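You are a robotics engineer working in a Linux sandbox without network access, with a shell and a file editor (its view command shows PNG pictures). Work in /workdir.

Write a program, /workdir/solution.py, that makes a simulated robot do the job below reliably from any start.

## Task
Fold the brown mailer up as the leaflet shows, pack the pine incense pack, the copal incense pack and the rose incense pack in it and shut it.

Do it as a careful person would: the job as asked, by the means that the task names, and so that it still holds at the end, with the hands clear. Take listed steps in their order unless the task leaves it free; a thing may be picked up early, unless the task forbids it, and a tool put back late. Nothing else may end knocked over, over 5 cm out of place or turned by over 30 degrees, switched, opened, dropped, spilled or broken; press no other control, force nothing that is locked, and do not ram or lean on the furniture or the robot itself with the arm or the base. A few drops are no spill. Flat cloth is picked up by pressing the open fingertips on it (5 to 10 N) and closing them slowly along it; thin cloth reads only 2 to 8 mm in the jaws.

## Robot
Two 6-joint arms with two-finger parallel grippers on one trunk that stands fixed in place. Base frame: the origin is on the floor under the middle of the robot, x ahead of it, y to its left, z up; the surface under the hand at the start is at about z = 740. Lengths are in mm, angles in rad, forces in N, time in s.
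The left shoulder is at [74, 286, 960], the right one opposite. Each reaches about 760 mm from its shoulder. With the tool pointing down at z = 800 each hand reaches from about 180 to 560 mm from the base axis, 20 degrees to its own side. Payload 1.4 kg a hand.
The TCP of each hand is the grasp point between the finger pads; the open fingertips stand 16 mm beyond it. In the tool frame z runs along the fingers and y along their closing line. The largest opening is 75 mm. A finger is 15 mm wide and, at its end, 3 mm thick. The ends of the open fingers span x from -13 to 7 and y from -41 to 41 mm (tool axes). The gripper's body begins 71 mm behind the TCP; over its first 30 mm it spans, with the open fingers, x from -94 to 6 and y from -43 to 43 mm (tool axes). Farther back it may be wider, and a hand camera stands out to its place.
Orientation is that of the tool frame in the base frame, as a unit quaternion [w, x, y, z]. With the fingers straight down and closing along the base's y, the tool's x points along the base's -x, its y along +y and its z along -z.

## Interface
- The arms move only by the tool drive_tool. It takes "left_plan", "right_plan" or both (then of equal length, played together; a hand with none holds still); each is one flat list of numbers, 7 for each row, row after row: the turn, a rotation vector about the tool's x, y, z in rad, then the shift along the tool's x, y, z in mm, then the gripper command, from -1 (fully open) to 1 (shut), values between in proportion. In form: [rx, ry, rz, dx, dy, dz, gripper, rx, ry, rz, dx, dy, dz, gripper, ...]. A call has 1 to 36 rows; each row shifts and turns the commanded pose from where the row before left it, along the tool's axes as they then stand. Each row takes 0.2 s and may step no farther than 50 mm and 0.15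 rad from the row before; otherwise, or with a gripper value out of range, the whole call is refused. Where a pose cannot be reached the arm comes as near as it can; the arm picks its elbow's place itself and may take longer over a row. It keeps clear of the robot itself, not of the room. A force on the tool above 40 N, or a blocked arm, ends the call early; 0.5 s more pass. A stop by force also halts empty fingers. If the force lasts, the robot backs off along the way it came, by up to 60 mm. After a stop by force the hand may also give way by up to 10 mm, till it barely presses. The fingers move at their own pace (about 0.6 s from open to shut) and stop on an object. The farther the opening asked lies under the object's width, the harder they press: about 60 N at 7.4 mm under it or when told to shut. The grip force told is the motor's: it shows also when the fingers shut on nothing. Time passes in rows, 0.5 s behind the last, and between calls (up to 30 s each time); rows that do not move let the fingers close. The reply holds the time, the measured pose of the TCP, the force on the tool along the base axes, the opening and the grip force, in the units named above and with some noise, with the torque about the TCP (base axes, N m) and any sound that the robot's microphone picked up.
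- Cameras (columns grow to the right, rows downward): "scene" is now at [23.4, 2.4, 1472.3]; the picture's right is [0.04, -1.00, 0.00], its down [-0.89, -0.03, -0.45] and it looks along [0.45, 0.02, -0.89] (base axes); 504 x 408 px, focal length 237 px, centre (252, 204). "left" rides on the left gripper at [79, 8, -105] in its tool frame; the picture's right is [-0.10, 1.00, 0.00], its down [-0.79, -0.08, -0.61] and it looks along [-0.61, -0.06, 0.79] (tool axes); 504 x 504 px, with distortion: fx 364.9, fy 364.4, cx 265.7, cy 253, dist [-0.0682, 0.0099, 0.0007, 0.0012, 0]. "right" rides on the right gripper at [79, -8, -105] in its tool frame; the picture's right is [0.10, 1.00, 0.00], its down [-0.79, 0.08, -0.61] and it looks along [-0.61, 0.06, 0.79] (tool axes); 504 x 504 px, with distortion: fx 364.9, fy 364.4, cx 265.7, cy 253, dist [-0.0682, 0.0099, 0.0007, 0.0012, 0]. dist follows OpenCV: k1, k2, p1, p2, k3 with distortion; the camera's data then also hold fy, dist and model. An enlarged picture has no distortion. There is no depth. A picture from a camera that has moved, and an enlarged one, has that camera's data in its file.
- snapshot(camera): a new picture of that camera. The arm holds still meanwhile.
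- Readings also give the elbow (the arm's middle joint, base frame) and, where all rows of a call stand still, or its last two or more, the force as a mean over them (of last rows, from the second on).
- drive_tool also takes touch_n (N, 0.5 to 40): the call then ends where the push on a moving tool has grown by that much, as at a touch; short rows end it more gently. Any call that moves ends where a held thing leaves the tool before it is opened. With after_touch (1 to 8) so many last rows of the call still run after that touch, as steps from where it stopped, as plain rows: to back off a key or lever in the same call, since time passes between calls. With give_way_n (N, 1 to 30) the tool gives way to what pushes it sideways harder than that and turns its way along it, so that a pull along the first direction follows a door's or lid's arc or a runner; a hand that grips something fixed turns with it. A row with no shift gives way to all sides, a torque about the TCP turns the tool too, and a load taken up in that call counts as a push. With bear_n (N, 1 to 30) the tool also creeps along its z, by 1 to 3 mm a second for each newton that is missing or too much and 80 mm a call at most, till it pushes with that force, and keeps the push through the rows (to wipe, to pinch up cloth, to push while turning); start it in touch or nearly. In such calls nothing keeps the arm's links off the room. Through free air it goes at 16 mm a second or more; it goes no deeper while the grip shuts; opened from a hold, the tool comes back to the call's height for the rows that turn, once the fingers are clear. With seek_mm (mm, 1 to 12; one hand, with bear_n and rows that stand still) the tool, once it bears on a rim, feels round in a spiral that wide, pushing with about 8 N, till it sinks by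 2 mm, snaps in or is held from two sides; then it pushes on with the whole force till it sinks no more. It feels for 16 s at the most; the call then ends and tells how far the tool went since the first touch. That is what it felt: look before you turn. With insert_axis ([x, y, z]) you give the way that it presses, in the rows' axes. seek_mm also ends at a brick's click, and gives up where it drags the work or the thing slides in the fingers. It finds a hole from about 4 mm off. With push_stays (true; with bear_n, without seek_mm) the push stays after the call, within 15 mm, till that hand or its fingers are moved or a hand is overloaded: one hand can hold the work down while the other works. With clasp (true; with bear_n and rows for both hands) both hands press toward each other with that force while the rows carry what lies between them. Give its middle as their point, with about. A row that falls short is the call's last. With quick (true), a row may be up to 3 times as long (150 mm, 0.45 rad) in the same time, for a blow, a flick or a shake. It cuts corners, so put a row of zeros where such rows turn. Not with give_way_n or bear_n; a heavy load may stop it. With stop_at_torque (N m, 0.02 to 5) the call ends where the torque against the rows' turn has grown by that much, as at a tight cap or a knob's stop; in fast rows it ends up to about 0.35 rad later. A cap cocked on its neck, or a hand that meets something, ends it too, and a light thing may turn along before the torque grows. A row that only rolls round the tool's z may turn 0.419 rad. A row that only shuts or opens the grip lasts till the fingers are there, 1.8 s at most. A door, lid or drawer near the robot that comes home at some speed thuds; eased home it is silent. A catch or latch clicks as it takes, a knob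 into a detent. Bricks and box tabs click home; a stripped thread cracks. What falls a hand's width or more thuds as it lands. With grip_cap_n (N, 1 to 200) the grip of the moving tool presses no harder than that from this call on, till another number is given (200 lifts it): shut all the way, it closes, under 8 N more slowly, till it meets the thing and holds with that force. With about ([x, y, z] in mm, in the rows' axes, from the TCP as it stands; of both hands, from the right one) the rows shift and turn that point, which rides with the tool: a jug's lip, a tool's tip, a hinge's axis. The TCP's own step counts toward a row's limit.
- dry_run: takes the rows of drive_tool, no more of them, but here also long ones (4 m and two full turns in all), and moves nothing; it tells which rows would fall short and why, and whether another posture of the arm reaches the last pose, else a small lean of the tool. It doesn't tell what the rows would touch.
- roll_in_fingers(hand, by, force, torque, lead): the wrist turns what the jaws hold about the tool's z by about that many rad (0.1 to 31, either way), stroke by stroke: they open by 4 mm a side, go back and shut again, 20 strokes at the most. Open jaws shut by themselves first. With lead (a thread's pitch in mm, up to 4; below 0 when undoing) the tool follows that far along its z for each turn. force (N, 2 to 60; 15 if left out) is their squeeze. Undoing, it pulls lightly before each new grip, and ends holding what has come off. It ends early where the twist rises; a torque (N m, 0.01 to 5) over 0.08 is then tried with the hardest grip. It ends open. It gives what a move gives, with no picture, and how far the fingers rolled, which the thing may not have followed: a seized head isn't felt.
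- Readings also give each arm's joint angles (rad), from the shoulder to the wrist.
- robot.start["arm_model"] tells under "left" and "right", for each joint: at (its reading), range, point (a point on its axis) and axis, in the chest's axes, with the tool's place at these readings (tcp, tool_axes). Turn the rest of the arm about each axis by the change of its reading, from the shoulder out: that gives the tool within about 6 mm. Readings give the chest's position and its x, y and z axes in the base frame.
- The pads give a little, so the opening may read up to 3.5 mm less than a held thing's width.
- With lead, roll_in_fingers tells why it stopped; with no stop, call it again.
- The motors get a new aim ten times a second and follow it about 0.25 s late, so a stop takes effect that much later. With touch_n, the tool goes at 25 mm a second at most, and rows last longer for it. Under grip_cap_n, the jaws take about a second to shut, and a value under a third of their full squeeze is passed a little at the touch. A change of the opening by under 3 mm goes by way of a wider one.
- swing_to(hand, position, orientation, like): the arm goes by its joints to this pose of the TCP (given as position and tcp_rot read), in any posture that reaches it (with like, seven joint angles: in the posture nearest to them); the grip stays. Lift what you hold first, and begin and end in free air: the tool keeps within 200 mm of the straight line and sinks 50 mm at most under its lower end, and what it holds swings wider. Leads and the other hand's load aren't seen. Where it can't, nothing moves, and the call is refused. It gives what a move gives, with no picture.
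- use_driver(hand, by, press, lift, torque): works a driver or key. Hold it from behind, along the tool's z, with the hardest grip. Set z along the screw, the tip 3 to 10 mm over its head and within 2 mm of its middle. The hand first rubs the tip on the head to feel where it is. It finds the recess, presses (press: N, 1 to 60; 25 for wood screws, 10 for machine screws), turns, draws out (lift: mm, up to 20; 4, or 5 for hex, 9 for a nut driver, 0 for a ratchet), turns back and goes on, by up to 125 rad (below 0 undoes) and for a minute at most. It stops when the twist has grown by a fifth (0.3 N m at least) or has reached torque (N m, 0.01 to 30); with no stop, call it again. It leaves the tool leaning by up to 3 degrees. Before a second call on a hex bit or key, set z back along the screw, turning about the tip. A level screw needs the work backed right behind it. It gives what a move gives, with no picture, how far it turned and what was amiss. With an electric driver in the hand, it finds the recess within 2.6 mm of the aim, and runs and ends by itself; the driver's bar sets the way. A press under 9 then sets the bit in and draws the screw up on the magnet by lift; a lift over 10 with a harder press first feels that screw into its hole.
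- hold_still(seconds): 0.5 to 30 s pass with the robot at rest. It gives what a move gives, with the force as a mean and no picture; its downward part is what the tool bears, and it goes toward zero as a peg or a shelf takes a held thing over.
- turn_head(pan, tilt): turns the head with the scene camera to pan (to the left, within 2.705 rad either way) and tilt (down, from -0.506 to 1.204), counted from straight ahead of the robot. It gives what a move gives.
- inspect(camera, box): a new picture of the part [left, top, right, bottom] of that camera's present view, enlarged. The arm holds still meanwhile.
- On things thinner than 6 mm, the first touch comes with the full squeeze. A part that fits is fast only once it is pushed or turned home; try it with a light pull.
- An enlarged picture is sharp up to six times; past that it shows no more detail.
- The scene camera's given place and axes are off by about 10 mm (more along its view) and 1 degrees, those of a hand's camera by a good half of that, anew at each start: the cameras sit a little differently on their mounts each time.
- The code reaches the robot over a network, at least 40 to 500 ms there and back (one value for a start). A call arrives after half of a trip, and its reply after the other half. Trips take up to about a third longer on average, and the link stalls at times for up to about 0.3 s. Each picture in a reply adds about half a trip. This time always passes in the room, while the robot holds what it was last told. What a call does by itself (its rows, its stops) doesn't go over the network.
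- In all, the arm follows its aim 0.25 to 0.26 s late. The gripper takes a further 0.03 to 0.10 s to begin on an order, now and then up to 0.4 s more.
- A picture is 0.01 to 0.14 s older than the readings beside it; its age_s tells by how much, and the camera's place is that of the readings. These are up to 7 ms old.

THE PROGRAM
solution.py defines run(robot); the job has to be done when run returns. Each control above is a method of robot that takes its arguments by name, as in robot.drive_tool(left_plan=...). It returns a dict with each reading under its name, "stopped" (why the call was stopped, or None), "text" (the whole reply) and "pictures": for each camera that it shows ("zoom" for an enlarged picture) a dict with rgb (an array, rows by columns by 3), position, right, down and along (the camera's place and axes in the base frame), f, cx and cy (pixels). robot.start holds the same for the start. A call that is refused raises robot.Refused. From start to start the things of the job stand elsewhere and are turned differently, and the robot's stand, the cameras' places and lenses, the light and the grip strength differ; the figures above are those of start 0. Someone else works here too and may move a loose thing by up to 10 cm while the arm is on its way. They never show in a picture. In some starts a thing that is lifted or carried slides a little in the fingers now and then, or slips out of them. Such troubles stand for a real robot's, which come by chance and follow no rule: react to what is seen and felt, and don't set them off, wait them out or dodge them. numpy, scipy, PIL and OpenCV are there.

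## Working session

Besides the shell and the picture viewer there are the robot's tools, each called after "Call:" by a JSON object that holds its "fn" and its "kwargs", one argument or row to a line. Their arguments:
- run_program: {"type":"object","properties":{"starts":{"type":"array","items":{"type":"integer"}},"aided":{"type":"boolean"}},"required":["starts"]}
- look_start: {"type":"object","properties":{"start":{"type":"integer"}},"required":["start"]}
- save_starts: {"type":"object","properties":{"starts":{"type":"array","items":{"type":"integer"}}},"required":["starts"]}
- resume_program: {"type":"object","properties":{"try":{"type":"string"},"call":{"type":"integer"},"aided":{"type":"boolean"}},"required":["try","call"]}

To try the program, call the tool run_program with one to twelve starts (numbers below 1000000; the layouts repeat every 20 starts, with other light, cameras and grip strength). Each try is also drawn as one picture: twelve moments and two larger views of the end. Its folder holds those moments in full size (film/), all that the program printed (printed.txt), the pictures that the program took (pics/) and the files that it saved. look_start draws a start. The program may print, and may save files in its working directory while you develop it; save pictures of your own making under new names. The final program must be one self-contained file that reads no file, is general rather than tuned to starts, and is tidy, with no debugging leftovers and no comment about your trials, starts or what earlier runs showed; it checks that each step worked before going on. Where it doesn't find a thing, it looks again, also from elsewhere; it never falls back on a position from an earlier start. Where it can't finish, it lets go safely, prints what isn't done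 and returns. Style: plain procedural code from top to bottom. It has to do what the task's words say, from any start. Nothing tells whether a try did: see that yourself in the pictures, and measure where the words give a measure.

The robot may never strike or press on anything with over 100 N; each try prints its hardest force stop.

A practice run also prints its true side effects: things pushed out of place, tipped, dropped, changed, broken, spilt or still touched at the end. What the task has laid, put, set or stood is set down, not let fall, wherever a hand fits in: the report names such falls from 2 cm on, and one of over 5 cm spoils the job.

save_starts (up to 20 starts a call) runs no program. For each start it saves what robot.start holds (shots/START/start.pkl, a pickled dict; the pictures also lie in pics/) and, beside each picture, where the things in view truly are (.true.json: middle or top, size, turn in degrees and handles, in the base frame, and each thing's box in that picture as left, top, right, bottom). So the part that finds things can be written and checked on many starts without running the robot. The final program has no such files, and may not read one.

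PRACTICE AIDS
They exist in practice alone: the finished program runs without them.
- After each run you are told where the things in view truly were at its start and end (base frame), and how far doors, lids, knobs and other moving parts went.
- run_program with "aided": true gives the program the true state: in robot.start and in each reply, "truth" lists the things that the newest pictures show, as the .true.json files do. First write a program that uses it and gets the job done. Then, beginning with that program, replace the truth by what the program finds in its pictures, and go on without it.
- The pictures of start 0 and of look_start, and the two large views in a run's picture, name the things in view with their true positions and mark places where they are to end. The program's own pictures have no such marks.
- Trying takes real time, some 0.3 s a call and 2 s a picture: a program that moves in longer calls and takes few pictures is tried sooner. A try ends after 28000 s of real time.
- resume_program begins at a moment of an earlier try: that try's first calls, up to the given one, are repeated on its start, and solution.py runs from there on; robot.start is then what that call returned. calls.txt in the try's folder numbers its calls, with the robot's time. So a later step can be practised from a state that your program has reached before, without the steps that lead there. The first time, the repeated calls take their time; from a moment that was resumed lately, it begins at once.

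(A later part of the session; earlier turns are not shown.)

Call:
{"fn": "run_program", "kwargs": {
  "starts": [7,12,17,2],
  "aided": true
}}

```text
start 7: the program ran to its end; ended at 200 s after 106 calls; force stops 1, the hardest at 40 N; side effects: order mailer left roll is still touched; picture: runs/071_start7/film.png
truly, at the start (base frame, mm): brown mailer middle [365.0, 4.0, 741.0], turned -93.0 degrees; pine incense pack middle [396.0, 336.0, 748.0], turned -79.0 degrees; brown mailer inside top [369.0, 4.0, 743.0], turned -93.0 degrees; copal incense pack middle [611.0, -210.0, 748.0], turned -64.0 degrees; rose incense pack middle [531.0, -310.0, 748.0], turned 91.0 degrees; mould wall middle [315.0, -455.0, 763.0], turned -90.0 degrees; mould wall middle [346.0, -455.0, 763.0], turned -90.0 degrees; brown mailer left front ear middle [290.0, 138.0, 741.0], turned to -0.0 degrees (shut 90.0, open 0.0); mould wall middle [377.0, -455.0, 763.0], turned -90.0 degrees; brown mailer front wall middle [282.0, 8.0, 741.0], turned to 0.0 degrees (shut 90.0, open 0.0); mould wall middle [408.0, -455.0, 763.0], turned -90.0 degrees; brown mailer left outer wall middle [372.0, 153.0, 741.0], turned to -0.0 degrees (shut 90.0, open 0.0); brown mailer left wall top middle [374.0, 192.0, 741.0], turned to -0.0 degrees (shut 90.0, open 0.0); rammer middle [446.0, -455.0, 771.0], turned -90.0 degrees; parts rack middle [420.0, -455.0, 749.0], turned -90.0 degrees; brown mailer left inner wall middle [375.0, 230.0, 741.0], turned to -0.0 degrees (shut 90.0, open 0.0)
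truly, at the end (base frame, mm): brown mailer middle [345.0, 36.0, 769.0], turned -27.0 degrees; pine incense pack middle [257.0, 392.0, 748.0], turned -60.0 degrees; brown mailer inside top [347.0, 40.0, 768.0], turned -27.0 degrees; copal incense pack middle [611.0, -210.0, 748.0], turned -64.0 degrees; rose incense pack middle [531.0, -310.0, 748.0], turned 91.0 degrees; mould wall middle [346.0, -455.0, 763.0], turned -90.0 degrees; mould wall middle [315.0, -455.0, 763.0], turned -90.0 degrees; mould wall middle [377.0, -455.0, 763.0], turned -90.0 degrees; mould wall middle [408.0, -455.0, 763.0], turned -90.0 degrees; rammer middle [446.0, -455.0, 771.0], turned -90.0 degrees; parts rack middle [420.0, -455.0, 749.0], turned -90.0 degrees; brown mailer left lid wing middle [300.0, 230.0, 764.0], turned to 0.0 degrees (shut 90.0, open 0.0); rammer middle [486.0, -455.0, 771.0], turned -90.0 degrees; brown mailer tuck flap middle [450.0, 241.0, 779.0], turned to 0.5 degrees (shut 90.0, open 0.0); rammer middle [526.0, -455.0, 771.0], turned -90.0 degrees; brown mailer lid middle [415.0, 173.0, 764.0], turned to -0.1 degrees (shut 90.0, open 0.0)
truly, parts that move: brown mailer left front ear turns from 90 (shut) to 0 (open) degrees: -0 at the start, -0 to 0.3 on the way, 0.3 at the end; brown mailer front wall turns from 90 (shut) to 0 (open) degrees: 0 at the start, 0 to 115.6 on the way, 55.2 at the end; brown mailer left outer wall turns from 90 (shut) to 0 (open) degrees: -0 at the start, -0 to 0.2 on the way, -0 at the end; brown mailer left wall top turns from 90 (shut) to 0 (open) degrees: -0 at the start, -0.1 to -0 on the way, -0.1 at the end; brown mailer left inner wall turns from 90 (shut) to 0 (open) degrees: -0 at the start, -0 to -0 on the way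, -0 at the end; brown mailer right inner wall turns from 90 (shut) to 0 (open) degrees: -0 at the start, -0.1 to -0 on the way, -0.1 at the end; brown mailer left back ear turns from 90 (shut) to 0 (open) degrees: 0 at the start, 0 to 0.2 on the way, 0.1 at the end; brown mailer left lid wing turns from 90 (shut) to 0 (open) degrees: 0 at the start, 0 to 0.1 on the way, 0 at the end
EXC Failed("the mailer isn't seen in the shape that it should have") [('raising the front wall', 162.7)] ['do_job:1864', 'fold_tray:1801', 'repeat:1730', 'review:1719', 'locate:881']

start 12: the program ran to its end; ended at 466 s after 237 calls; force stops 1, the hardest at 40 N; side effects: none; picture: runs/071_start12/film.png
truly, at the start (base frame, mm): brown mailer middle [238.0, -99.0, 741.0], turned -86.0 degrees; pine incense pack middle [351.0, 266.0, 748.0], turned -86.0 degrees; brown mailer inside top [242.0, -99.0, 743.0], turned -86.0 degrees; copal incense pack middle [463.0, -284.0, 748.0], turned -71.0 degrees; rose incense pack middle [450.0, -368.0, 748.0], turned -91.0 degrees; brown mailer left back ear middle [309.0, 38.0, 741.0], turned to 0.0 degrees (shut 90.0, open 0.0); brown mailer left outer wall middle [227.0, 50.0, 741.0], turned to -0.0 degrees (shut 90.0, open 0.0); brown mailer left wall top middle [224.0, 88.0, 741.0], turned to -0.0 degrees (shut 90.0, open 0.0); brown mailer left inner wall middle [221.0, 126.0, 741.0], turned to -0.0 degrees (shut 90.0, open 0.0); brown mailer left lid wing middle [391.0, 41.0, 741.0], turned to 0.0 degrees (shut 90.0, open 0.0); brown mailer back wall middle [321.0, -93.0, 741.0], turned to -0.0 degrees (shut 90.0, open 0.0); brown mailer lid middle [402.0, -87.0, 741.0], turned to -0.0 degrees (shut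 90.0, open 0.0); brown mailer front wall middle [155.0, -105.0, 741.0], turned to -0.0 degrees (shut 90.0, open 0.0); brown mailer right inner wall middle [255.0, -324.0, 741.0], turned to -0.0 degrees (shut 90.0, open 0.0); brown mailer right wall top middle [252.0, -286.0, 741.0], turned to -0.0 degrees (shut 90.0, open 0.0); brown mailer right back ear middle [329.0, -223.0, 741.0], turned to 0.0 degrees (shut 90.0, open 0.0)
truly, at the end (base frame, mm): brown mailer middle [375.0, 23.0, 774.0], turned 19.0 degrees; pine incense pack middle [234.0, 295.0, 748.0], turned -61.0 degrees; brown mailer inside top [374.0, 26.0, 773.0], turned 19.0 degrees; copal incense pack middle [510.0, -307.0, 748.0], turned -60.0 degrees; rose incense pack middle [539.0, -370.0, 748.0], turned -76.0 degrees; brown mailer front wall middle [380.0, 9.0, 836.0], turned to 81.3 degrees (shut 90.0, open 0.0); brown mailer left front ear middle [270.0, -12.0, 823.0], turned to 89.3 degrees (shut 90.0, open 0.0); brown mailer left inner wall middle [266.0, 12.0, 801.0], turned to 98.4 degrees (shut 90.0, open 0.0); brown mailer left outer wall middle [260.0, 8.0, 800.0], turned to 89.5 degrees (shut 90.0, open 0.0); brown mailer back wall middle [352.0, 89.0, 742.0], turned to 43.8 degrees (shut 90.0, open 0.0); brown mailer right front ear middle [478.0, 61.0, 823.0], turned to 89.3 degrees (shut 90.0, open 0.0); brown mailer right inner wall middle [467.0, 82.0, 801.0], turned to 98.2 degrees (shut 90.0, open 0.0); brown mailer left wall top middle [255.0, 33.0, 826.0], turned to 80.9 degrees (shut 90.0, open 0.0); brown mailer right outer wall middle [474.0, 83.0, 800.0], turned to 89.5 degrees (shut 90.0, open 0.0); brown mailer left back ear middle [248.0, 51.0, 763.0], turned to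 89.1 degrees (shut 90.0, open 0.0); brown mailer right wall top middle [463.0, 106.0, 826.0], turned to 81.1 degrees (shut 90.0, open 0.0)
truly, parts that move: brown mailer left back ear turns from 90 (shut) to 0 (open) degrees: 0 at the start, 0 to 107 on the way, 89.1 at the end; brown mailer left outer wall turns from 90 (shut) to 0 (open) degrees: -0 at the start, -0.2 to 90.1 on the way, 89.5 at the end; brown mailer left wall top turns from 90 (shut) to 0 (open) degrees: -0 at the start, -2.1 to 89.5 on the way, 80.9 at the end; brown mailer left inner wall turns from 90 (shut) to 0 (open) degrees: -0 at the start, -0 to 144.9 on the way, 98.4 at the end; brown mailer left lid wing turns from 90 (shut) to 0 (open) degrees: 0 at the start, 0 to 0 on the way, 0 at the end; brown mailer back wall turns from 90 (shut) to 0 (open) degrees: -0 at the start, -0.5 to 105.4 on the way, 43.8 at the end; brown mailer lid turns from 90 (shut) to 0 (open) degrees: -0 at the start, -4.6 to 5.9 on the way, -0.2 at the end; brown mailer front wall turns from 90 (shut) to 0 (open) degrees: -0 at the start, -0 to 93.8 on the way, 81.3 at the end
EXC Stopped("the front wall isn't in the jaws") [('square', 426.4)] ['do_job:1866', 'square_tray:1817', 'take_front:1268']

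start 17: the program ran to its end; ended at 250 s after 123 calls; force stops 2, the hardest at 40 N; side effects: order mailer left inner is still touched; picture: runs/071_start17/film.png
truly, at the start (base frame, mm): brown mailer middle [315.0, -191.0, 741.0], turned -76.0 degrees; pine incense pack middle [414.0, 185.0, 748.0], turned -110.0 degrees; brown mailer inside top [318.0, -190.0, 743.0], turned -76.0 degrees; copal incense pack middle [526.0, -356.0, 748.0], turned -90.0 degrees; rose incense pack middle [563.0, -463.0, 748.0], turned 71.0 degrees; brown mailer left inner wall middle [260.0, 28.0, 741.0], turned to -0.0 degrees (shut 90.0, open 0.0); brown mailer left wall top middle [269.0, -9.0, 741.0], turned to -0.0 degrees (shut 90.0, open 0.0); brown mailer left outer wall middle [278.0, -46.0, 741.0], turned to -0.0 degrees (shut 90.0, open 0.0); brown mailer left back ear middle [362.0, -44.0, 741.0], turned to 0.0 degrees (shut 90.0, open 0.0); brown mailer left front ear middle [204.0, -84.0, 741.0], turned to -0.0 degrees (shut 90.0, open 0.0); brown mailer left lid wing middle [442.0, -27.0, 741.0], turned to 0.0 degrees (shut 90.0, open 0.0); brown mailer right front ear middle [267.0, -337.0, 741.0], turned to -0.0 degrees (shut 90.0, open 0.0); brown mailer right outer wall middle [351.0, -335.0, 741.0], turned to -0.0 degrees (shut 90.0, open 0.0); brown mailer right wall top middle [360.0, -373.0, 741.0], turned to -0.0 degrees (shut 90.0, open 0.0); brown mailer right inner wall middle [369.0, -410.0, 741.0], turned to -0.0 degrees (shut 90.0, open 0.0); brown mailer back wall middle [395.0, -171.0, 741.0], turned to -0.0 degrees (shut 90.0, open 0.0)
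truly, at the end (base frame, mm): brown mailer middle [378.0, -28.0, 770.0], turned -29.0 degrees; pine incense pack middle [255.0, 265.0, 748.0], turned -90.0 degrees; brown mailer inside top [380.0, -24.0, 769.0], turned -29.0 degrees; copal incense pack middle [614.0, -404.0, 748.0], turned -86.0 degrees; rose incense pack middle [563.0, -463.0, 748.0], turned 71.0 degrees; brown mailer left lid wing middle [340.0, 167.0, 762.0], turned to 0.0 degrees (shut 90.0, open 0.0); brown mailer tuck flap middle [490.0, 173.0, 775.0], turned to 0.5 degrees (shut 90.0, open 0.0); mould wall middle [346.0, -605.0, 763.0], turned -90.0 degrees; mould wall middle [315.0, -605.0, 763.0], turned -90.0 degrees; mould wall middle [377.0, -605.0, 763.0], turned -90.0 degrees; mould wall middle [408.0, -605.0, 763.0], turned -90.0 degrees; rammer middle [446.0, -605.0, 771.0], turned -90.0 degrees; brown mailer right front ear middle [474.0, -125.0, 832.0], turned to 0.1 degrees (shut 90.0, open 0.0); parts rack middle [420.0, -605.0, 749.0], turned -90.0 degrees; brown mailer left back ear middle [299.0, 98.0, 748.0], turned to 0.0 degrees (shut 90.0, open 0.0); brown mailer lid middle [453.0, 106.0, 762.0], turned to -0.0 degrees (shut 90.0, open 0.0)
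truly, parts that move: brown mailer left inner wall turns from 90 (shut) to 0 (open) degrees: -0 at the start, -0 to -0 on the way, 0 at the end; brown mailer left wall top turns from 90 (shut) to 0 (open) degrees: -0 at the start, -0.5 to -0 on the way, -0.5 at the end; brown mailer left outer wall turns from 90 (shut) to 0 (open) degrees: -0 at the start, -0 to 0.3 on the way, -0 at the end; brown mailer left back ear turns from 90 (shut) to 0 (open) degrees: 0 at the start, 0 to 0.1 on the way, 0 at the end; brown mailer left front ear turns from 90 (shut) to 0 (open) degrees: -0 at the start, -0 to -0 on the way, 0 at the end; brown mailer left lid wing turns from 90 (shut) to 0 (open) degrees: 0 at the start, 0 to 0 on the way, 0 at the end; brown mailer right front ear turns from 90 (shut) to 0 (open) degrees: -0 at the start, -0 to 0.1 on the way, 0.1 at the end; brown mailer right outer wall turns from 90 (shut) to 0 (open) degrees: -0 at the start, -0 to 0.6 on the way, 0 at the end
EXC Failed("the mailer isn't seen in the shape that it should have") [('raising the front wall', 207.9)] ['do_job:1864', 'fold_tray:1801', 'repeat:1730', 'review:1719', 'locate:881']

start 2: the program ran to its end; ended at 413 s after 221 calls; force stops 2, the hardest at 40 N; side effects: none; picture: runs/071_start2/film.png
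truly, at the start (base frame, mm): brown mailer middle [278.0, -76.0, 741.0], turned -118.0 degrees; pine incense pack middle [237.0, 232.0, 748.0], turned -112.0 degrees; brown mailer inside top [282.0, -78.0, 743.0], turned -118.0 degrees; copal incense pack middle [495.0, -312.0, 748.0], turned 92.0 degrees; rose incense pack middle [464.0, -369.0, 748.0], turned -91.0 degrees; brown mailer right lid wing middle [364.0, -265.0, 741.0], turned to 0.0 degrees (shut 90.0, open 0.0); brown mailer right back ear middle [290.0, -230.0, 741.0], turned to 0.0 degrees (shut 90.0, open 0.0); brown mailer left front ear middle [267.0, 77.0, 741.0], turned to -0.0 degrees (shut 90.0, open 0.0); brown mailer left outer wall middle [347.0, 56.0, 741.0], turned to -0.0 degrees (shut 90.0, open 0.0); brown mailer right outer wall middle [210.0, -208.0, 741.0], turned to -0.0 degrees (shut 90.0, open 0.0); brown mailer lid middle [424.0, -152.0, 741.0], turned to -0.0 degrees (shut 90.0, open 0.0); brown mailer front wall middle [205.0, -38.0, 741.0], turned to -0.0 degrees (shut 90.0, open 0.0); brown mailer left wall top middle [365.0, 90.0, 741.0], turned to -0.0 degrees (shut 90.0, open 0.0); brown mailer right inner wall middle [174.0, -276.0, 741.0], turned to -0.0 degrees (shut 90.0, open 0.0); brown mailer back wall middle [352.0, -115.0, 741.0], turned to -0.0 degrees (shut 90.0, open 0.0); brown mailer tuck flap middle [493.0, -188.0, 741.0], turned to -0.0 degrees (shut 90.0, open 0.0)
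truly, at the end (base frame, mm): brown mailer middle [379.0, 26.0, 775.0], turned 20.0 degrees; pine incense pack middle [248.0, 304.0, 748.0], turned -75.0 degrees; brown mailer inside top [377.0, 29.0, 773.0], turned 20.0 degrees; copal incense pack middle [503.0, -311.0, 748.0], turned 90.0 degrees; brown mailer front wall middle [383.0, 14.0, 836.0], turned to 82.9 degrees (shut 90.0, open 0.0); brown mailer left front ear middle [274.0, -9.0, 822.0], turned to 89.3 degrees (shut 90.0, open 0.0); brown mailer left inner wall middle [270.0, 13.0, 802.0], turned to 98.3 degrees (shut 90.0, open 0.0); brown mailer back wall middle [355.0, 91.0, 742.0], turned to 44.7 degrees (shut 90.0, open 0.0); brown mailer left outer wall middle [263.0, 10.0, 800.0], turned to 89.6 degrees (shut 90.0, open 0.0); brown mailer right front ear middle [481.0, 67.0, 822.0], turned to 89.3 degrees (shut 90.0, open 0.0); brown mailer right inner wall middle [469.0, 87.0, 802.0], turned to 98.5 degrees (shut 90.0, open 0.0); brown mailer right outer wall middle [477.0, 88.0, 800.0], turned to 89.6 degrees (shut 90.0, open 0.0); brown mailer left wall top middle [258.0, 35.0, 826.0], turned to 81.1 degrees (shut 90.0, open 0.0); brown mailer left back ear middle [252.0, 51.0, 762.0], turned to 89.1 degrees (shut 90.0, open 0.0); brown mailer right wall top middle [465.0, 111.0, 826.0], turned to 80.9 degrees (shut 90.0, open 0.0); brown mailer right back ear middle [459.0, 127.0, 762.0], turned to 89.1 degrees (shut 90.0, open 0.0)
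truly, parts that move: brown mailer right lid wing turns from 90 (shut) to 0 (open) degrees: 0 at the start, 0 to 0.1 on the way, 0.1 at the end; brown mailer right back ear turns from 90 (shut) to 0 (open) degrees: 0 at the start, 0 to 115.4 on the way, 89.1 at the end; brown mailer left front ear turns from 90 (shut) to 0 (open) degrees: -0 at the start, -0 to 106.5 on the way, 89.3 at the end; brown mailer left outer wall turns from 90 (shut) to 0 (open) degrees: -0 at the start, -0.2 to 90.1 on the way, 89.6 at the end; brown mailer right outer wall turns from 90 (shut) to 0 (open) degrees: -0 at the start, -0.1 to 90.1 on the way, 89.6 at the end; brown mailer lid turns from 90 (shut) to 0 (open) degrees: -0 at the start, -3.6 to 6 on the way, -0.1 at the end; brown mailer front wall turns from 90 (shut) to 0 (open) degrees: -0 at the start, -0 to 97 on the way, 82.9 at the end; brown mailer left wall top turns from 90 (shut) to 0 (open) degrees: -0 at the start, -1.4 to 90 on the way, 81.1 at the end
EXC Stopped("the front wall isn't in the jaws") [('square', 378.7)] ['do_job:1866', 'square_tray:1817', 'take_front:1268']
```

```bash
cd /workdir && wc -l src/*.py && cat src/j_job.py
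```

```text
  140 src/a_math.py
  235 src/b_see.py
  279 src/c_arm.py
   83 src/d_cal.py
  130 src/dev.py
  146 src/e_track.py
  428 src/f_fold.py
   74 src/g_packsee.py
  177 src/h_pack.py
  126 src/i_shut.py
  191 src/j_job.py
 2009 total


# ---------------------------------------------------------------- the job

def back_off(rig):
    """After a move that was cut short: open the hands a little, draw them back and up."""
    rig.pop("hold", None)
    for hand in SIDE:
        tip, R = tip_pose(rig, hand)
        gap = min(rig["read"][hand + "_opening"] + 18, 75.0)
        if tip[2] < TABLE + 150 or abs(in_box(rig["box"], tip)[1]) < 200:
            back = tip - 60 * R[:, 2], R, gap, NO_FORCE
            try:
                drive(rig, 100, 1, 200, **{hand: [(tip, R, gap, NO_FORCE), back, lifted(back, max(back[0][2] - TABLE, 110))]})
            except Stopped:
                pass
        restart_from_here(rig, hand, gap)


def attempt(rig, step, *args):
    """Do a step; if a move is cut short, back off. Gives what the step gives, or None."""
    try:
        return step(rig, *args)
    except Stopped as stop:
        DEBUG("STOPPED", step.__name__, stop); ALARM(rig)
        back_off(rig)


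def review(rig, *unsure):
    stand_aside(rig)
    locate(rig, *unsure)
    CHECK(rig)


def repeat(rig, what, done, unsure, step, *args):
    """Do a step and look at the mailer, until the step's purpose is seen to be met."""
    for _ in range(5):
        if done():
            return
        STAGE(rig, what)
        attempt(rig, step, *args)
        review(rig, *unsure)
    if not done():
        raise Failed(what + " didn't succeed")


def near(rig, place, within):
    return (abs(rig["box"] - place) < within).all()


def make_room(rig):
    """Lay the packs out of the blank's way; gives the y at which it is to be folded."""
    y = None
    for _ in range(7):
        view, packs = find_packs(rig, 3)
        if len(packs) < 3:
            raise Failed("not all three packs are seen")
        locate(rig)
        if y is not None and not any((oblong(place, *PACK[:2]) & working_room(rig["box"], y)[1]).any() for place in packs):
            return y
        y, moves = plan_room(rig, view, packs)
        DEBUG("   plan", y, [spot for _, _, spot in moves])
        if not all(attempt(rig, move_pack, *move) for move in moves):
            y = None
        elif not moves:
            return y
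    raise Failed("the packs could not be laid aside")


def raise_back(rig):
    if rig["folds"]["back"] >= 12 or lift_front(rig):
        stand_aside(rig, "left")
        lift_back(rig)


def raise_front(rig):
    if rig["folds"]["front"] > 7 or lift_front(rig):
        stand_aside(rig)
        hold_down(rig, "left", (4, 6), leaning("left", 19, 25, 88), 23)
        if rig["folds"]["front"] < 35:
            push_front(rig, "right", 90)
        push_front(rig, "right", 110)
        let_go(rig)


def straighten(rig, place):
    take_front(rig, "right", -35)
    carry(rig, rig["box"] * (1, 1, 0), place)
    leave_front(rig)


def fold_side(rig, side):
    """The other hand holds the floor down while this one turns the ears in and rolls the side wall over them."""
    ears = [side + " back ear", side + " front ear"]
    hold_down(rig, *{"left": ("right", (15, -20), leaning("right", 29, 98, 108)), "right": ("left", (0, 25), leaning("left", 28, 95, 95))}[side])
    for _ in range(3):
        for ear in ears:
            if rig["folds"][ear] < 42:
                push_ear(rig, side, ear.split()[1], 105)
        stand_aside(rig, side)
        locate(rig, *ears, "front"); CHECK(rig)
        if min(rig["folds"][ear] for ear in ears) >= 42:
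            locked = roll_side(rig, side)
            let_go(rig)
            return locked
    let_go(rig)


def fold_tray(rig, y):
    folds, aslant, straight = rig["folds"], vec(ASLANT[0], y, ASLANT[1]), vec(STRAIGHT, y, 0)
    repeat(rig, "sliding the blank into reach", lambda: near(rig, aslant, (12, 20, 5)), (), slide, aslant)
    repeat(rig, "raising the back wall", lambda: folds["back"] > 50, ("front", "back"), raise_back)
    repeat(rig, "raising the front wall", lambda: folds["front"] > 52, ("front", "back"), raise_front)
    repeat(rig, "turning the blank straight", lambda: near(rig, straight, (9, 20, 5)), ("front", "back"), straighten, straight)
    for side in ("right", "left"):
        repeat(rig, "raising the %s side" % side, lambda: folds[side + " inner"] > 10, (), lift_strip, side)
    for side in SIDE:
        STAGE(rig, "folding the %s side" % side)
        if not attempt(rig, fold_side, side):
            raise Failed("the %s side wall didn't lock" % side)
        review(rig, "front", "back")


def square_tray(rig):
    square_front(rig)
    carry(rig, TURNED)
    leave_front(rig)
    drive(rig, 220, left=[over_lid(rig, -20, 0.0), over_lid(rig, 150, 0.0)])
    take_front(rig, "right")
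    square_back(rig)
    leave_front(rig)


def pack_from(rig, hand, packed):
    """Put the packs that lie on a hand's side into the mailer; gives how many it then holds."""
    for _ in range(8):
        _, packs = find_packs(rig, 3 - packed)
        packs = [place for place in packs if hand_for(rig, place) == hand]
        if not packs:
            return packed
        locate(rig); CHECK(rig)
        place = min(packs, key=lambda place: abs(place[1]))
        lean = lean_for(hand, place)
        if attempt(rig, pick_pack, hand, place, lean) and attempt(rig, put_pack, hand, packed, lean):
            packed += 1
        if packed == 3:
            return packed
    raise Failed("a pack could not be put in")


def turn_back(rig):
    travel(rig, left=over_lid(rig, 150, 28.0))
    drive(rig, 220, left=[over_lid(rig, -25, 28.0)])
    take_front(rig, "left")
    carry(rig, vec(STRAIGHT + 8, 0, -4))
    leave_front(rig)


def fold_lid_flaps(rig):
    for side in ("right", "left"):
        press_side(rig, side)
    review(rig)
    for side in ("right", "left"):
        STAGE(rig, "wing " + side)
        hold_front(rig, OTHER[side])
        fold_wing(rig, side)
        let_go(rig, gap=24.0)
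        review(rig, side + " wing")
    STAGE(rig, "tuck")
    fold_tuck(rig)
    review(rig, "tuck")


def do_job(rig):
    STAGE(rig, "room")
    fold_tray(rig, make_room(rig))
    STAGE(rig, "square")
    square_tray(rig)
    STAGE(rig, "pack right")
    packed = pack_from(rig, "right", 0)
    STAGE(rig, "turn back")
    turn_back(rig)
    review(rig)
    STAGE(rig, "pack left")
    packed = pack_from(rig, "left", packed)
    STAGE(rig, "flaps")
    review(rig)
    fold_lid_flaps(rig)
    STAGE(rig, "lid")
    lower_lid(rig)
    stand_aside(rig); CHECK(rig)
```

```bash
cd /workdir && cat src/f_fold.py
```

```text
# ---------------------------------------------------------------- folding: shared means
# Places and directions are written for the left side and mirrored for the right.

CREASE_STIFFNESS = 0.064
PINCH_PRESS = 24.0
HOLD_PRESS = 24.0
ASLANT = 329.0, 49.0
STRAIGHT = 376.0
TURNED = vec(385, 5, 110)


def mirrored(side, point):
    return vec(*point) * (1, SIDE[side], 1)


def mirrored_axes(side, R):
    return frame(mirrored(side, R[:, 2]), mirrored(side, R[:, 0]))


def leaning(side, lean, towards, camera):
    """Tool axes of a hand that leans from upright towards a compass direction (0: the lid, 90: its own side),
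    with the camera towards another."""
    return frame(-mirrored(side, (sin(lean) * cos(towards), sin(lean) * sin(towards), cos(lean))),
                 mirrored(side, (cos(camera), sin(camera), 0)))


def box_goal(rig, tip, R, gap=0.0, force=NO_FORCE):
    spin = rz(rig["box"][2])
    return in_room(rig["box"], tip), spin @ R, gap, spin @ force


def tip_in_box(rig, hand):
    return in_box(rig["box"], tip_pose(rig, hand)[0])


def set_after(angle):
    """The angle to which a crease springs back from a fold."""
    return float(np.clip(min(0.66 * angle - 12, 0.5 * angle - 2), 0, 71))


def crease_moment(name, rest, angle):
    """What it takes (N mm) to hold a crease that rests at one angle at another."""
    _, crease, outward, outline = PANELS[name]
    ends = [p @ vec(outward[1], outward[0]) for p in np.array(outline) if abs((p - crease) @ outward) < 0.1]
    return CREASE_STIFFNESS * np.ptp(ends) * max(angle - max(rest, set_after(angle)), 0)


def above(goal, height):
    """The same pose without force, drawn back along the fingers until it is this high over the table."""
    tip, R, gap, _ = goal
    return tip - R[:, 2] * (TABLE + height - tip[2]) / -R[2, 2], R, gap, NO_FORCE


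def lifted(goal, height):
    return vec(*goal[0][:2], TABLE + height), goal[1], goal[2], NO_FORCE


def behind_lid(rig, hand):
    """While the blank lies aslant, its raised lid stands between the left hand's side and the floor."""
    return hand == "left" and 20 < rig["box"][2] < 80 and rig["folds"]["back"] > 25


def hold_down(rig, hand, point, R, press=HOLD_PRESS, hover=14):
    """Pin the mailer to the table with shut fingertips."""
    goal = box_goal(rig, (*point, CARD + 3), R)
    travel(rig, **{hand: lifted(goal, 190 if behind_lid(rig, hand) else min(110, rig["goal"][hand][0][2] - TABLE))})
    drive(rig, **{hand: [lifted(goal, hover)]})
    settle(rig, hand)
    rig["hold"] = hand, goal, press
    drive(rig, 70, **{hand: [goal, holding(rig, NO_FORCE)]})


def holding(rig, push):
    """The holding hand's goal while the other hand pushes the mailer with this force."""
    _, (tip, R, gap, _), press = rig["hold"]
    return tip, R, gap, vec(-0.7 * push[0], -0.7 * push[1], -press)


def drive_held(rig, speed, hand, path, **options):
    return drive(rig, speed, **options, **{hand: path, rig["hold"][0]: [holding(rig, goal[3]) for goal in path]})


def let_go(rig, height=110, gap=0.0):
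    hand, goal, _ = rig.pop("hold")
    free = goal[0], goal[1], gap, NO_FORCE
    drive(rig, 150, **{hand: [goal, free, lifted(free, 20), lifted(free, 190 if behind_lid(rig, hand) else height)]})


def stand_aside(rig, *hands):
    """The hands go out of the head camera's way, turning only once they are past the lid."""
    near = {hand: 170 - SIDE[hand] * in_box(rig["box"], rig["goal"][hand][0])[1] for hand in hands or SIDE}
    if max(near.values()) > 40 and rig["folds"]["back"] > 70 and abs(rig["box"][2]) < 30:
        drive(rig, 220, **{hand: [moved(rig, hand, rig["goal"][hand], (0, max(way, 0), 0))] for hand, way in near.items()})
    travel(rig, **{hand: (vec(330, rig["box"][1] / 2 + 340 * SIDE[hand], 900 + 40 * behind_lid(rig, hand)), rx(-20 * SIDE[hand]) @ DOWN, rig["goal"][hand][2], NO_FORCE)
                   for hand in near})


def slide(rig, target):
    """Two fingertips on the table, set in notches of the blank's outline, take it along to a place (x, y, turn).

    The hands lean away from their shoulders as far as they reach, because then the tips neither dig in nor jump."""
    start = rig["box"]
    forwards = in_box(start, in_room(target, (0, -158, 0)))[0] > 0
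    notches = {"left": vec(123, 134, 0), "right": vec(-55 if forwards else 55, -162, 0)}
    if in_room(start, notches["right"])[0] < 215:
        notches["right"], target = vec(123, -134, 0), (start + target) / 2

    def place(share):
        return start + (target - start) * (share ** (1.5 if target[0] > start[0] else 0.7), share, share)

    def tip_goal(hand, tilt, share, height=0, press=0, pull=0):
        tip = in_room(place(share), notches[hand] + (0, 0, height))
        ahead = in_room(place(share), notches[hand]) - in_room(place(max(share - 0.1, 0)), notches[hand])
        R = turn(np.cross((0, 0, 1), tip - shoulder(hand)), tilt) @ rz(place(share)[2] / 2) @ leaning(hand, 9, 90, 90)
        return tip, R, 0.0, pull * ahead / max(np.linalg.norm(ahead), 0.7) - (0, 0, press)

    tilts = {hand: [next((tilt for tilt in range(24, -40, -3) if reachable(hand, tip_goal(hand, tilt, share), 0.28)), 24)
                    for share in (0, 0.5, 1)] for hand in SIDE}

    def both(*stages):
        return {hand: [tip_goal(hand, np.interp(stage[0], (0, 0.5, 1), tilt), *stage) for stage in stages] for hand, tilt in tilts.items()}

    travel(rig, **{hand: path[0] for hand, path in both((0, 80)).items()})
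    drive(rig, 160, **both((0, 12)))
    settle(rig, *SIDE)
    drive(rig, 24, **both((0, 0, 2.5)))
    DEBUG("   table", [tip_in_box(rig, hand) for hand in SIDE], notches["right"])
    drive(rig, 60, **both(*[(share, 0, 2.8, 2.4) for share in np.linspace(0.05, 1, 8)]))
    for _ in range(3):
        lags = {hand: (rig["goal"][hand][0] - tip_pose(rig, hand)[0]) * (1, 1, 0) for hand in SIDE}
        DEBUG("   slide", start, target, tilts, [tip_pose(rig, hand)[0] - rig["goal"][hand][0] for hand in SIDE], live(rig))
        if max(np.linalg.norm(lag) for lag in lags.values()) < 6:
            break
        drive(rig, 60, **{hand: [(*rig["goal"][hand][:3], rig["goal"][hand][3] + np.clip(0.11 * lag, -2, 2))] for hand, lag in lags.items()})
    rig["box"] = np.array(target, float)
    stood = {hand: (*tip_pose(rig, hand), 0.0, NO_FORCE) for hand in SIDE}
    drive(rig, 110, **{hand: [goal, moved(rig, hand, goal, (0, 6, 12)), moved(rig, hand, goal, (0, 14, 80))] for hand, goal in stood.items()})


def pinch_up(rig, side, name, edge, outward, camera, lean, roll, squeeze):
    """Raise a flat flap: one fingertip pins its crease, the other pinches its edge, and the hand rolls; tells if the pinch held."""
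    out, span, wide = vec(*outward, 0), 69.0, 75.0
    upright = frame(-vec(*vec(*camera) * sin(lean), cos(lean)), (*camera, 0))

    def rolled(angle, gap, press, rise=0, inwards=0):
        spin = turn(np.cross(out, (0, 0, 1)), angle)
        inner = vec(*edge, CARD + rise) - out * (span + 2.5 if angle < 0 else span - 1)
        return box_goal(rig, mirrored(side, inner + spin @ out * (gap or span - 3) / 2),
                        mirrored_axes(side, spin @ upright), gap, mirrored(side, -inwards * out - (0, 0, press)))

    over = rolled(-2.5, wide, 0)
    travel(rig, **{side: above(over, 60)})
    drive(rig, **{side: [above(over, 9)]})
    settle(rig, side)
    drive(rig, 70, **{side: [over, rolled(-2.5, wide, PINCH_PRESS), rolled(-2.5, wide, PINCH_PRESS, 0, 4)]})
    angles, gaps = np.linspace(4, roll, 7), [grip(rig, side, 0.0, squeeze)]
    for part in (angles[:3], angles[3:]):
        drive(rig, 55, **{side: [rolled(a, 0.0, PINCH_PRESS - 3) for a in part]})
        gaps.append(rig["read"][side + "_opening"])
        if gaps[-1] < span - 10:
            break
    DEBUG("   pinch gaps", gaps, live(rig))
    rest = set_after(part[-1])
    drive(rig, 140, **{side: [rolled((part[-1] + rest) / 2, 0.0, PINCH_PRESS), rolled(rest, 0.0, 10)]})
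    grip(rig, side, wide)
    last = rolled(rest, wide, 0, 2)
    drive(rig, 140, cap=200, **{side: [last, above(last, 100)]})
    rig["folds"][name] = rest * (gaps[-1] >= span - 10)
    return gaps[-1] >= span - 10


def push_goal(rig, folds, name, spot, R, moment, lever, riding=(0, 0), clear=0.0):
    """Where shut fingertips push a panel at a flat spot, and with what force.

    While the panel lies flatter than riding[1] degrees its edge, at spot, rides on the fingers riding[0] behind their tips."""
    outward, normal = panel_directions(folds, name)
    back, face = panel_directions(dict(folds, **{name: max(folds[name], riding[1])}), name)
    stand_off = CARD / 2 + clear + 6.3 * abs(face @ R[:, 0]) + 2.7 * abs(face @ R[:, 1])
    tip = on_panel(folds, name, (*spot, CARD / 2)) - riding[0] * back - stand_off * face
    return box_goal(rig, tip, R, 0.0, 0.7 * moment / lever * normal)


def push_fold(rig, hand, name, goal_at, target, corrections=3):
    """Push a panel round to the target angle and ease it back; goal_at gives the hand's goal for an angle and a moment."""
    rest = rig["folds"][name]
    path = [goal_at(a, crease_moment(name, rest, a)) for a in np.linspace(rest, target, int((target - rest) / 12) + 2)]
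    drive_held(rig, 90, hand, path)
    goal, normal = path[-1], unit(path[-1][0] - goal_at(target - 2, crease_moment(name, rest, target))[0])
    for _ in range(corrections):
        short = (goal[0] - tip_pose(rig, hand)[0]) @ normal
        DEBUG("   push", name, "short %.1f" % short, "miss", in_box(rig["box"], goal[0]) - tip_in_box(rig, hand), rig["read"][hand + "_force"], goal[3])
        if short < 3:
            break
        goal = (*goal[:3], goal[3] + normal * min(0.3 * short, 3))
        drive_held(rig, 90, hand, [goal])
    PEEK(rig, hand)
    rest = max(rest, set_after(target))
    angles = np.linspace(target, rest - 7, int((target - rest) / 15) + 2)[1:]
    drive_held(rig, 160, hand, [goal_at(a, 0.6 * crease_moment(name, rest, a)) for a in angles])
    rig["folds"][name] = rest


def moved(rig, side, goal, step):
    """A goal without force, shifted by a step in the mailer's axes."""
    return goal[0] + rz(rig["box"][2]) @ mirrored(side, step), goal[1], goal[2], NO_FORCE


# ---------------------------------------------------------------- folding the tray

def lift_strip(rig, side):
    return pinch_up(rig, side, side + " inner", (-26, 260), (0, 1), (-1, 0), 14, 48, 10)


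def lift_front(rig):
    hand = "left" if rig["box"][1] > -12 else "right"
    return pinch_up(rig, hand, "front", (-118.5, -60 * SIDE[hand]), (-1, 0), (0, 1), 12, 40, 14)


def lid_corner_goal(rig, side, angle, moment):
    """Shut fingertips under the lid as it carries the back wall along: at its far corner, where there is most room,
    then nearer to the wall, so that the lid itself bends less."""
    u, v = np.interp(angle, (50, 92), (211, 145)), np.interp(angle, (30, 85), (84, -50))
    folds = dict(rig["folds"], back=angle, lid=moment * (u - 118.7) / (u - 47.5) / 18)
    return push_goal(rig, folds, "lid", (u, v * SIDE[side]), leaning(side, np.interp(angle, (6, 28), (58, 75)), 50, 130),
                     moment, u - 50, clear=np.interp(angle, (25, 80), (7, 2)))


def reach_under_lid(rig, side, angle):
    start = lid_corner_goal(rig, side, angle, 0)
    outside = moved(rig, side, start, (30, 42, 4))
    travel(rig, **{side: lifted(outside, max(110, outside[0][2] - TABLE))})
    drive(rig, 160, **{side: [moved(rig, side, outside, (0, 0, 10))]})
    settle(rig, side)
    drive(rig, 80, **{side: [outside, start]})


def push_lid_up(rig, side, target):
    for _ in range(2):
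        push_fold(rig, side, "back", lambda angle, moment: lid_corner_goal(rig, side, angle, moment), target, 0)
    drive(rig, 200, **{side: [moved(rig, side, rig["goal"][side], (40, 75, 0))]})


def lift_back(rig):
    """Pressing the raised front wall flat tips the blank, so that the other hand gets under the lid and pushes it up."""
    angle = max(rig["folds"]["back"], 7.0)
    if angle < 12:
        hold_down(rig, "right", (-90, -30), leaning("right", 24, 110, 120), 8, 28)
        reach_under_lid(rig, "left", angle); PEEK(rig, 0)
        let_go(rig, 40)
    hold_down(rig, "right", (-9, -88), leaning("right", 43, 140, 130), 19, 24)
    if angle >= 12:
        reach_under_lid(rig, "left", angle)
    rig["folds"]["back"] = angle
    push_lid_up(rig, "left", 114)
    let_go(rig)


def push_front(rig, side, target):
    """One push on the front wall from outside, as deep under its edge as the fingers get."""
    depth = min(71 * sin(rig["folds"]["front"]) - 3, 23)

    def goal_at(angle, moment):
        return push_goal(rig, dict(rig["folds"], front=angle), "front", (-118.5, -74), ry(-13) @ rz(-90) @ DOWN, moment,
                         71 - depth * (angle > 64), (depth, 64))

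    outside = moved(rig, side, goal_at(rig["folds"]["front"], 0), (-8 - 0.45 * depth, 0, 0))
    travel(rig, **{side: lifted(outside, 100)})
    drive(rig, 140, **{side: [moved(rig, side, outside, (0, 0, 14))]})
    settle(rig, side)
    drive(rig, 80, **{side: [outside]})
    push_fold(rig, side, "front", goal_at, target)
    outside = moved(rig, side, rig["goal"][side], (-10, 0, 0))
    drive(rig, 200, **{side: [outside, lifted(outside, 100)]})


def push_ear(rig, side, wall, target):
    """Turn an ear in, from under its edge."""
    name, end = "%s %s ear" % (side, wall), {"front": -1, "back": 1}[wall]
    R = leaning(side, 46, 109, 160) if wall == "back" else leaning(side, 38, 82, 186)

    def goal_at(angle, moment):
        return push_goal(rig, dict(rig["folds"], **{name: angle}), name, (end * 89, 153 * SIDE[side]), R, moment,
                         43 - 16 * (angle > 50), (16, 50))

    start = goal_at(rig["folds"][name], 0)
    outside = moved(rig, side, start, (0, 26, 0))
    travel(rig, **{side: lifted(outside, 110)})
    drive(rig, 160, **{side: [outside]})
    settle(rig, side)
    drive(rig, 90, **{side: [start]})
    push_fold(rig, side, name, goal_at, target)
    outside = moved(rig, side, rig["goal"][side], (0, 22, 5))
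    drive(rig, 200, **{side: [outside, above(outside, 110)]})


# The roll of a side wall: the folds of outer wall, top and inner wall; how far from its crease one fingertip touches
# the inner wall; the hand's lean and opening; the force that it exerts (inwards, upwards).
ROLL = np.array([
    (0, 0, 8, 51, 36, 0, 0, 0), (12, 4, 22, 48, 40, 0, 0.3, 0.6), (30, 8, 36, 48, 47, 20, 0.8, 0.7),
    (46, 9, 40, 52, 53, 75, 1.2, 0.3), (62, 10, 45, 55, 55, 75, 1.5, -0.5), (74, 14, 56, 56, 48, 75, 1.2, -1.5),
    (80, 20, 72, 56, 33, 68, 1.3, -2.8), (83, 26, 86, 55, 26, 59, 1.3, -3.2), (85, 32, 100, 53, 15, 46, 1, -3),
    (88, 42, 113, 50, 3, 28, 0, -1), (90, 70, 107, 48, 0, 12, 0, 0)])


def roll_goal(rig, side, outer, top, inner, reach, lean, gap, inwards, upwards):
    folds = dict(rig["folds"], **{side + " outer": outer, side + " top": top, side + " inner": inner})
    R = rx(-lean * SIDE[side]) @ DOWN
    touch = on_panel(folds, side + " inner", (-31, (191.1 + reach) * SIDE[side], -2.5 * (outer + top + inner < 140)))
    return box_goal(rig, touch + R[:, 1] * SIDE[side] * gap / 2, R, gap, mirrored(side, (0, -inwards, upwards))), folds


def roll_side(rig, side):
    """Raise the outer wall and roll the inner one over the ears until its tab clicks into the floor."""
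    path = [roll_goal(rig, side, *row)[0] for row in ROLL]
    outside = moved(rig, side, lifted(path[0], 7), (0, 28, 0))
    travel(rig, **{side: lifted(outside, 70)})
    drive(rig, 140, **{side: [lifted(outside, 14)]})
    settle(rig, side)
    drive(rig, 70, **{side: [outside, path[0]]})
    drive_held(rig, 70, side, path[1:])
    DEBUG("   roll miss", in_box(rig["box"], path[-1][0]) - tip_in_box(rig, side), live(rig))

    def seated(height, gap, press, tilt=14):
        return box_goal(rig, mirrored(side, (-32, 110, height)), ry(tilt) @ DOWN, gap, vec(0, 0, -press))

    clicks = rig["clicks"]
    drive_held(rig, 70, side, [seated(26, 8.8, 0), seated(7, 8.8, 10)])
    for press in (20, 26, 31):
        drive_held(rig, 60, side, [seated(7, 8.8, press)], pause=1)
        DEBUG("   press", press, tip_in_box(rig, side), rig["read"][side + "_force"], live(rig))
        if rig["clicks"] > clicks and press > 20:
            break
    rig["folds"].update({"%s %s" % (side, name): 90.0 for name in ("outer", "top", "inner", "front ear", "back ear")})
    drive_held(rig, 120, side, [seated(12, 8.8, 0), seated(16, 26, 0), seated(40, 26, 0, 0), seated(110, 26, 0, -10)])
    return rig["clicks"] > clicks


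def front_grip(rig, inner=-47.5, gap=0.0, force=NO_FORCE):
    """Upright jaws astride the front wall, the inner fingertip on the floor, the camera towards the wall's nearer end."""
    return box_goal(rig, (inner - gap / 2, rig["along"], CARD + 2), frame((0, 0, -1), (0, rig["along"], 0)), gap, vec(*force))


def keep_front(rig, hand):
    """The hand has the front wall in its jaws: it tells where the mailer is and holds it from now on."""
    drive(rig, 100, pause=1, **{hand: [front_grip(rig, force=(0, 0, -14))]})
    tip, R = tip_pose(rig, hand)
    spin = np.degrees(rotvec(R @ rig["goal"][hand][1].T)[2])
    rig["box"] = vec(*(tip + rz(spin) @ (in_room(rig["box"], (0, 0, 0)) - rig["goal"][hand][0]))[:2], rig["box"][2] + spin)
    DEBUG("   box", rig["box"], rig["read"][hand + "_opening"], live(rig))
    rig["hold"] = hand, front_grip(rig), 20


def square_front(rig):
    """Shut the jaws on the leaning front wall, so that its ears snap under the side walls' tops."""
    rig["along"] = 20
    over = front_grip(rig, -36, 72.0)
    travel(rig, left=lifted(over, 100))
    settle(rig, "left")
    drive(rig, 110, left=[over, front_grip(rig, -36, 72.0, (0, 0, -8))])
    drive(rig, 35, cap=200, left=[front_grip(rig, -42, 40.0, (-1, 0, -12)), front_grip(rig, -45, 22.0, (-2, 0, -18))])
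    for twist, press in ((5, 25), (8, 29), (11, 32), (13, 32)):
        drive(rig, 45, pause=2, left=[front_grip(rig, force=(-twist, 0, -press))])
        tilt = np.degrees(np.arcsin((tip_pose(rig, "left")[1][:, 2] @ rz(rig["box"][2]))[0]))
        DEBUG("   square", twist, "tilt %.1f" % tilt, tip_in_box(rig, "left"), rig["read"]["left_opening"], live(rig))
        if tilt < 3 and rig["read"]["left_opening"] < 5:
            break
    rig["folds"]["front"] = 90.0
    keep_front(rig, "left")


def open_on_front(rig):
    return front_grip(rig, -33.5, min(28.0 + 90 * cos(rig["folds"]["front"]), 75.0))


def take_front(rig, hand, along=20):
    rig["along"] = along
    over = open_on_front(rig)
    travel(rig, **{hand: lifted(over, 100)})
    settle(rig, hand)
    drive(rig, 130, **{hand: [lifted(over, 12)]})
    drive(rig, 60, **{hand: [lifted(front_grip(rig, -42, 10.0), 12)]})
    if not 1 < grip(rig, hand, 0.0) < 9:
        raise Stopped("the front wall isn't in the jaws")
    keep_front(rig, hand)


def leave_front(rig):
    hand, goal, _ = rig.pop("hold")
    drive(rig, 110, **{hand: [goal, lifted(open_on_front(rig), 12), lifted(open_on_front(rig), 110)]})


def carry(rig, *places):
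    """Carry the mailer by its front wall through some places (x, y, turn)."""
    hand, places = rig["hold"][0], (rig["box"], *places)
    way = [lifted(front_grip(dict(rig, box=a + (b - a) * share)), CARD + 9) for a, b in zip(places, places[1:]) for share in np.linspace(0, 1, 7)]
    drive(rig, 110, **{hand: way})
    settle(rig, hand)
    rig["box"] = np.array(places[-1], float)
    keep_front(rig, hand)


def over_lid(rig, u, gap):
    """The left hand above the upright lid of the mailer that is turned to the left."""
    return in_room(rig["box"], (u, 10, 252)), ry(-24) @ DOWN, gap, NO_FORCE


def square_back(rig):
    """With the lid to the left, push the back wall upright until its ears snap under the side walls' tops."""
    def pusher(u, force=0):
        return box_goal(rig, (u, -5, 63), leaning("left", 82, 0, 90), 0.0, vec(-force, 0, 0))

    start = 62 + 63 / np.tan(np.radians(rig["folds"]["back"] - 6))
    behind = max(start + 70, 80 + 228 * cos(rig["folds"]["back"] - 6))
    drive(rig, 220, left=[over_lid(rig, behind, 0.0)])
    travel(rig, left=lifted(pusher(behind), 130))
    drive(rig, 160, left=[lifted(pusher(behind - 20), 70), pusher(start + 10)])
    settle(rig, "left")
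    drive(rig, 70, left=[pusher(start), pusher(68, 4)], right=[front_grip(rig, force=(0, 0, -28))])
    for force in (13, 18, 22, 26, 30):
        drive(rig, 70, pause=1, left=[pusher(54, force)], right=[front_grip(rig, force=(0.2 * force, 0, -28))])
        width = (tip_in_box(rig, "left") - tip_in_box(rig, "right"))[0]
        DEBUG("   square", force, "width %.1f" % width, tip_in_box(rig, "left"), tip_in_box(rig, "right"), live(rig))
        if width < 96:
            break
    rig["folds"]["back"] = 90.0
    drive(rig, 160, left=[pusher(56), pusher(90), lifted(pusher(130), 130)], right=[front_grip(rig, force=(0, 0, -14))])
```

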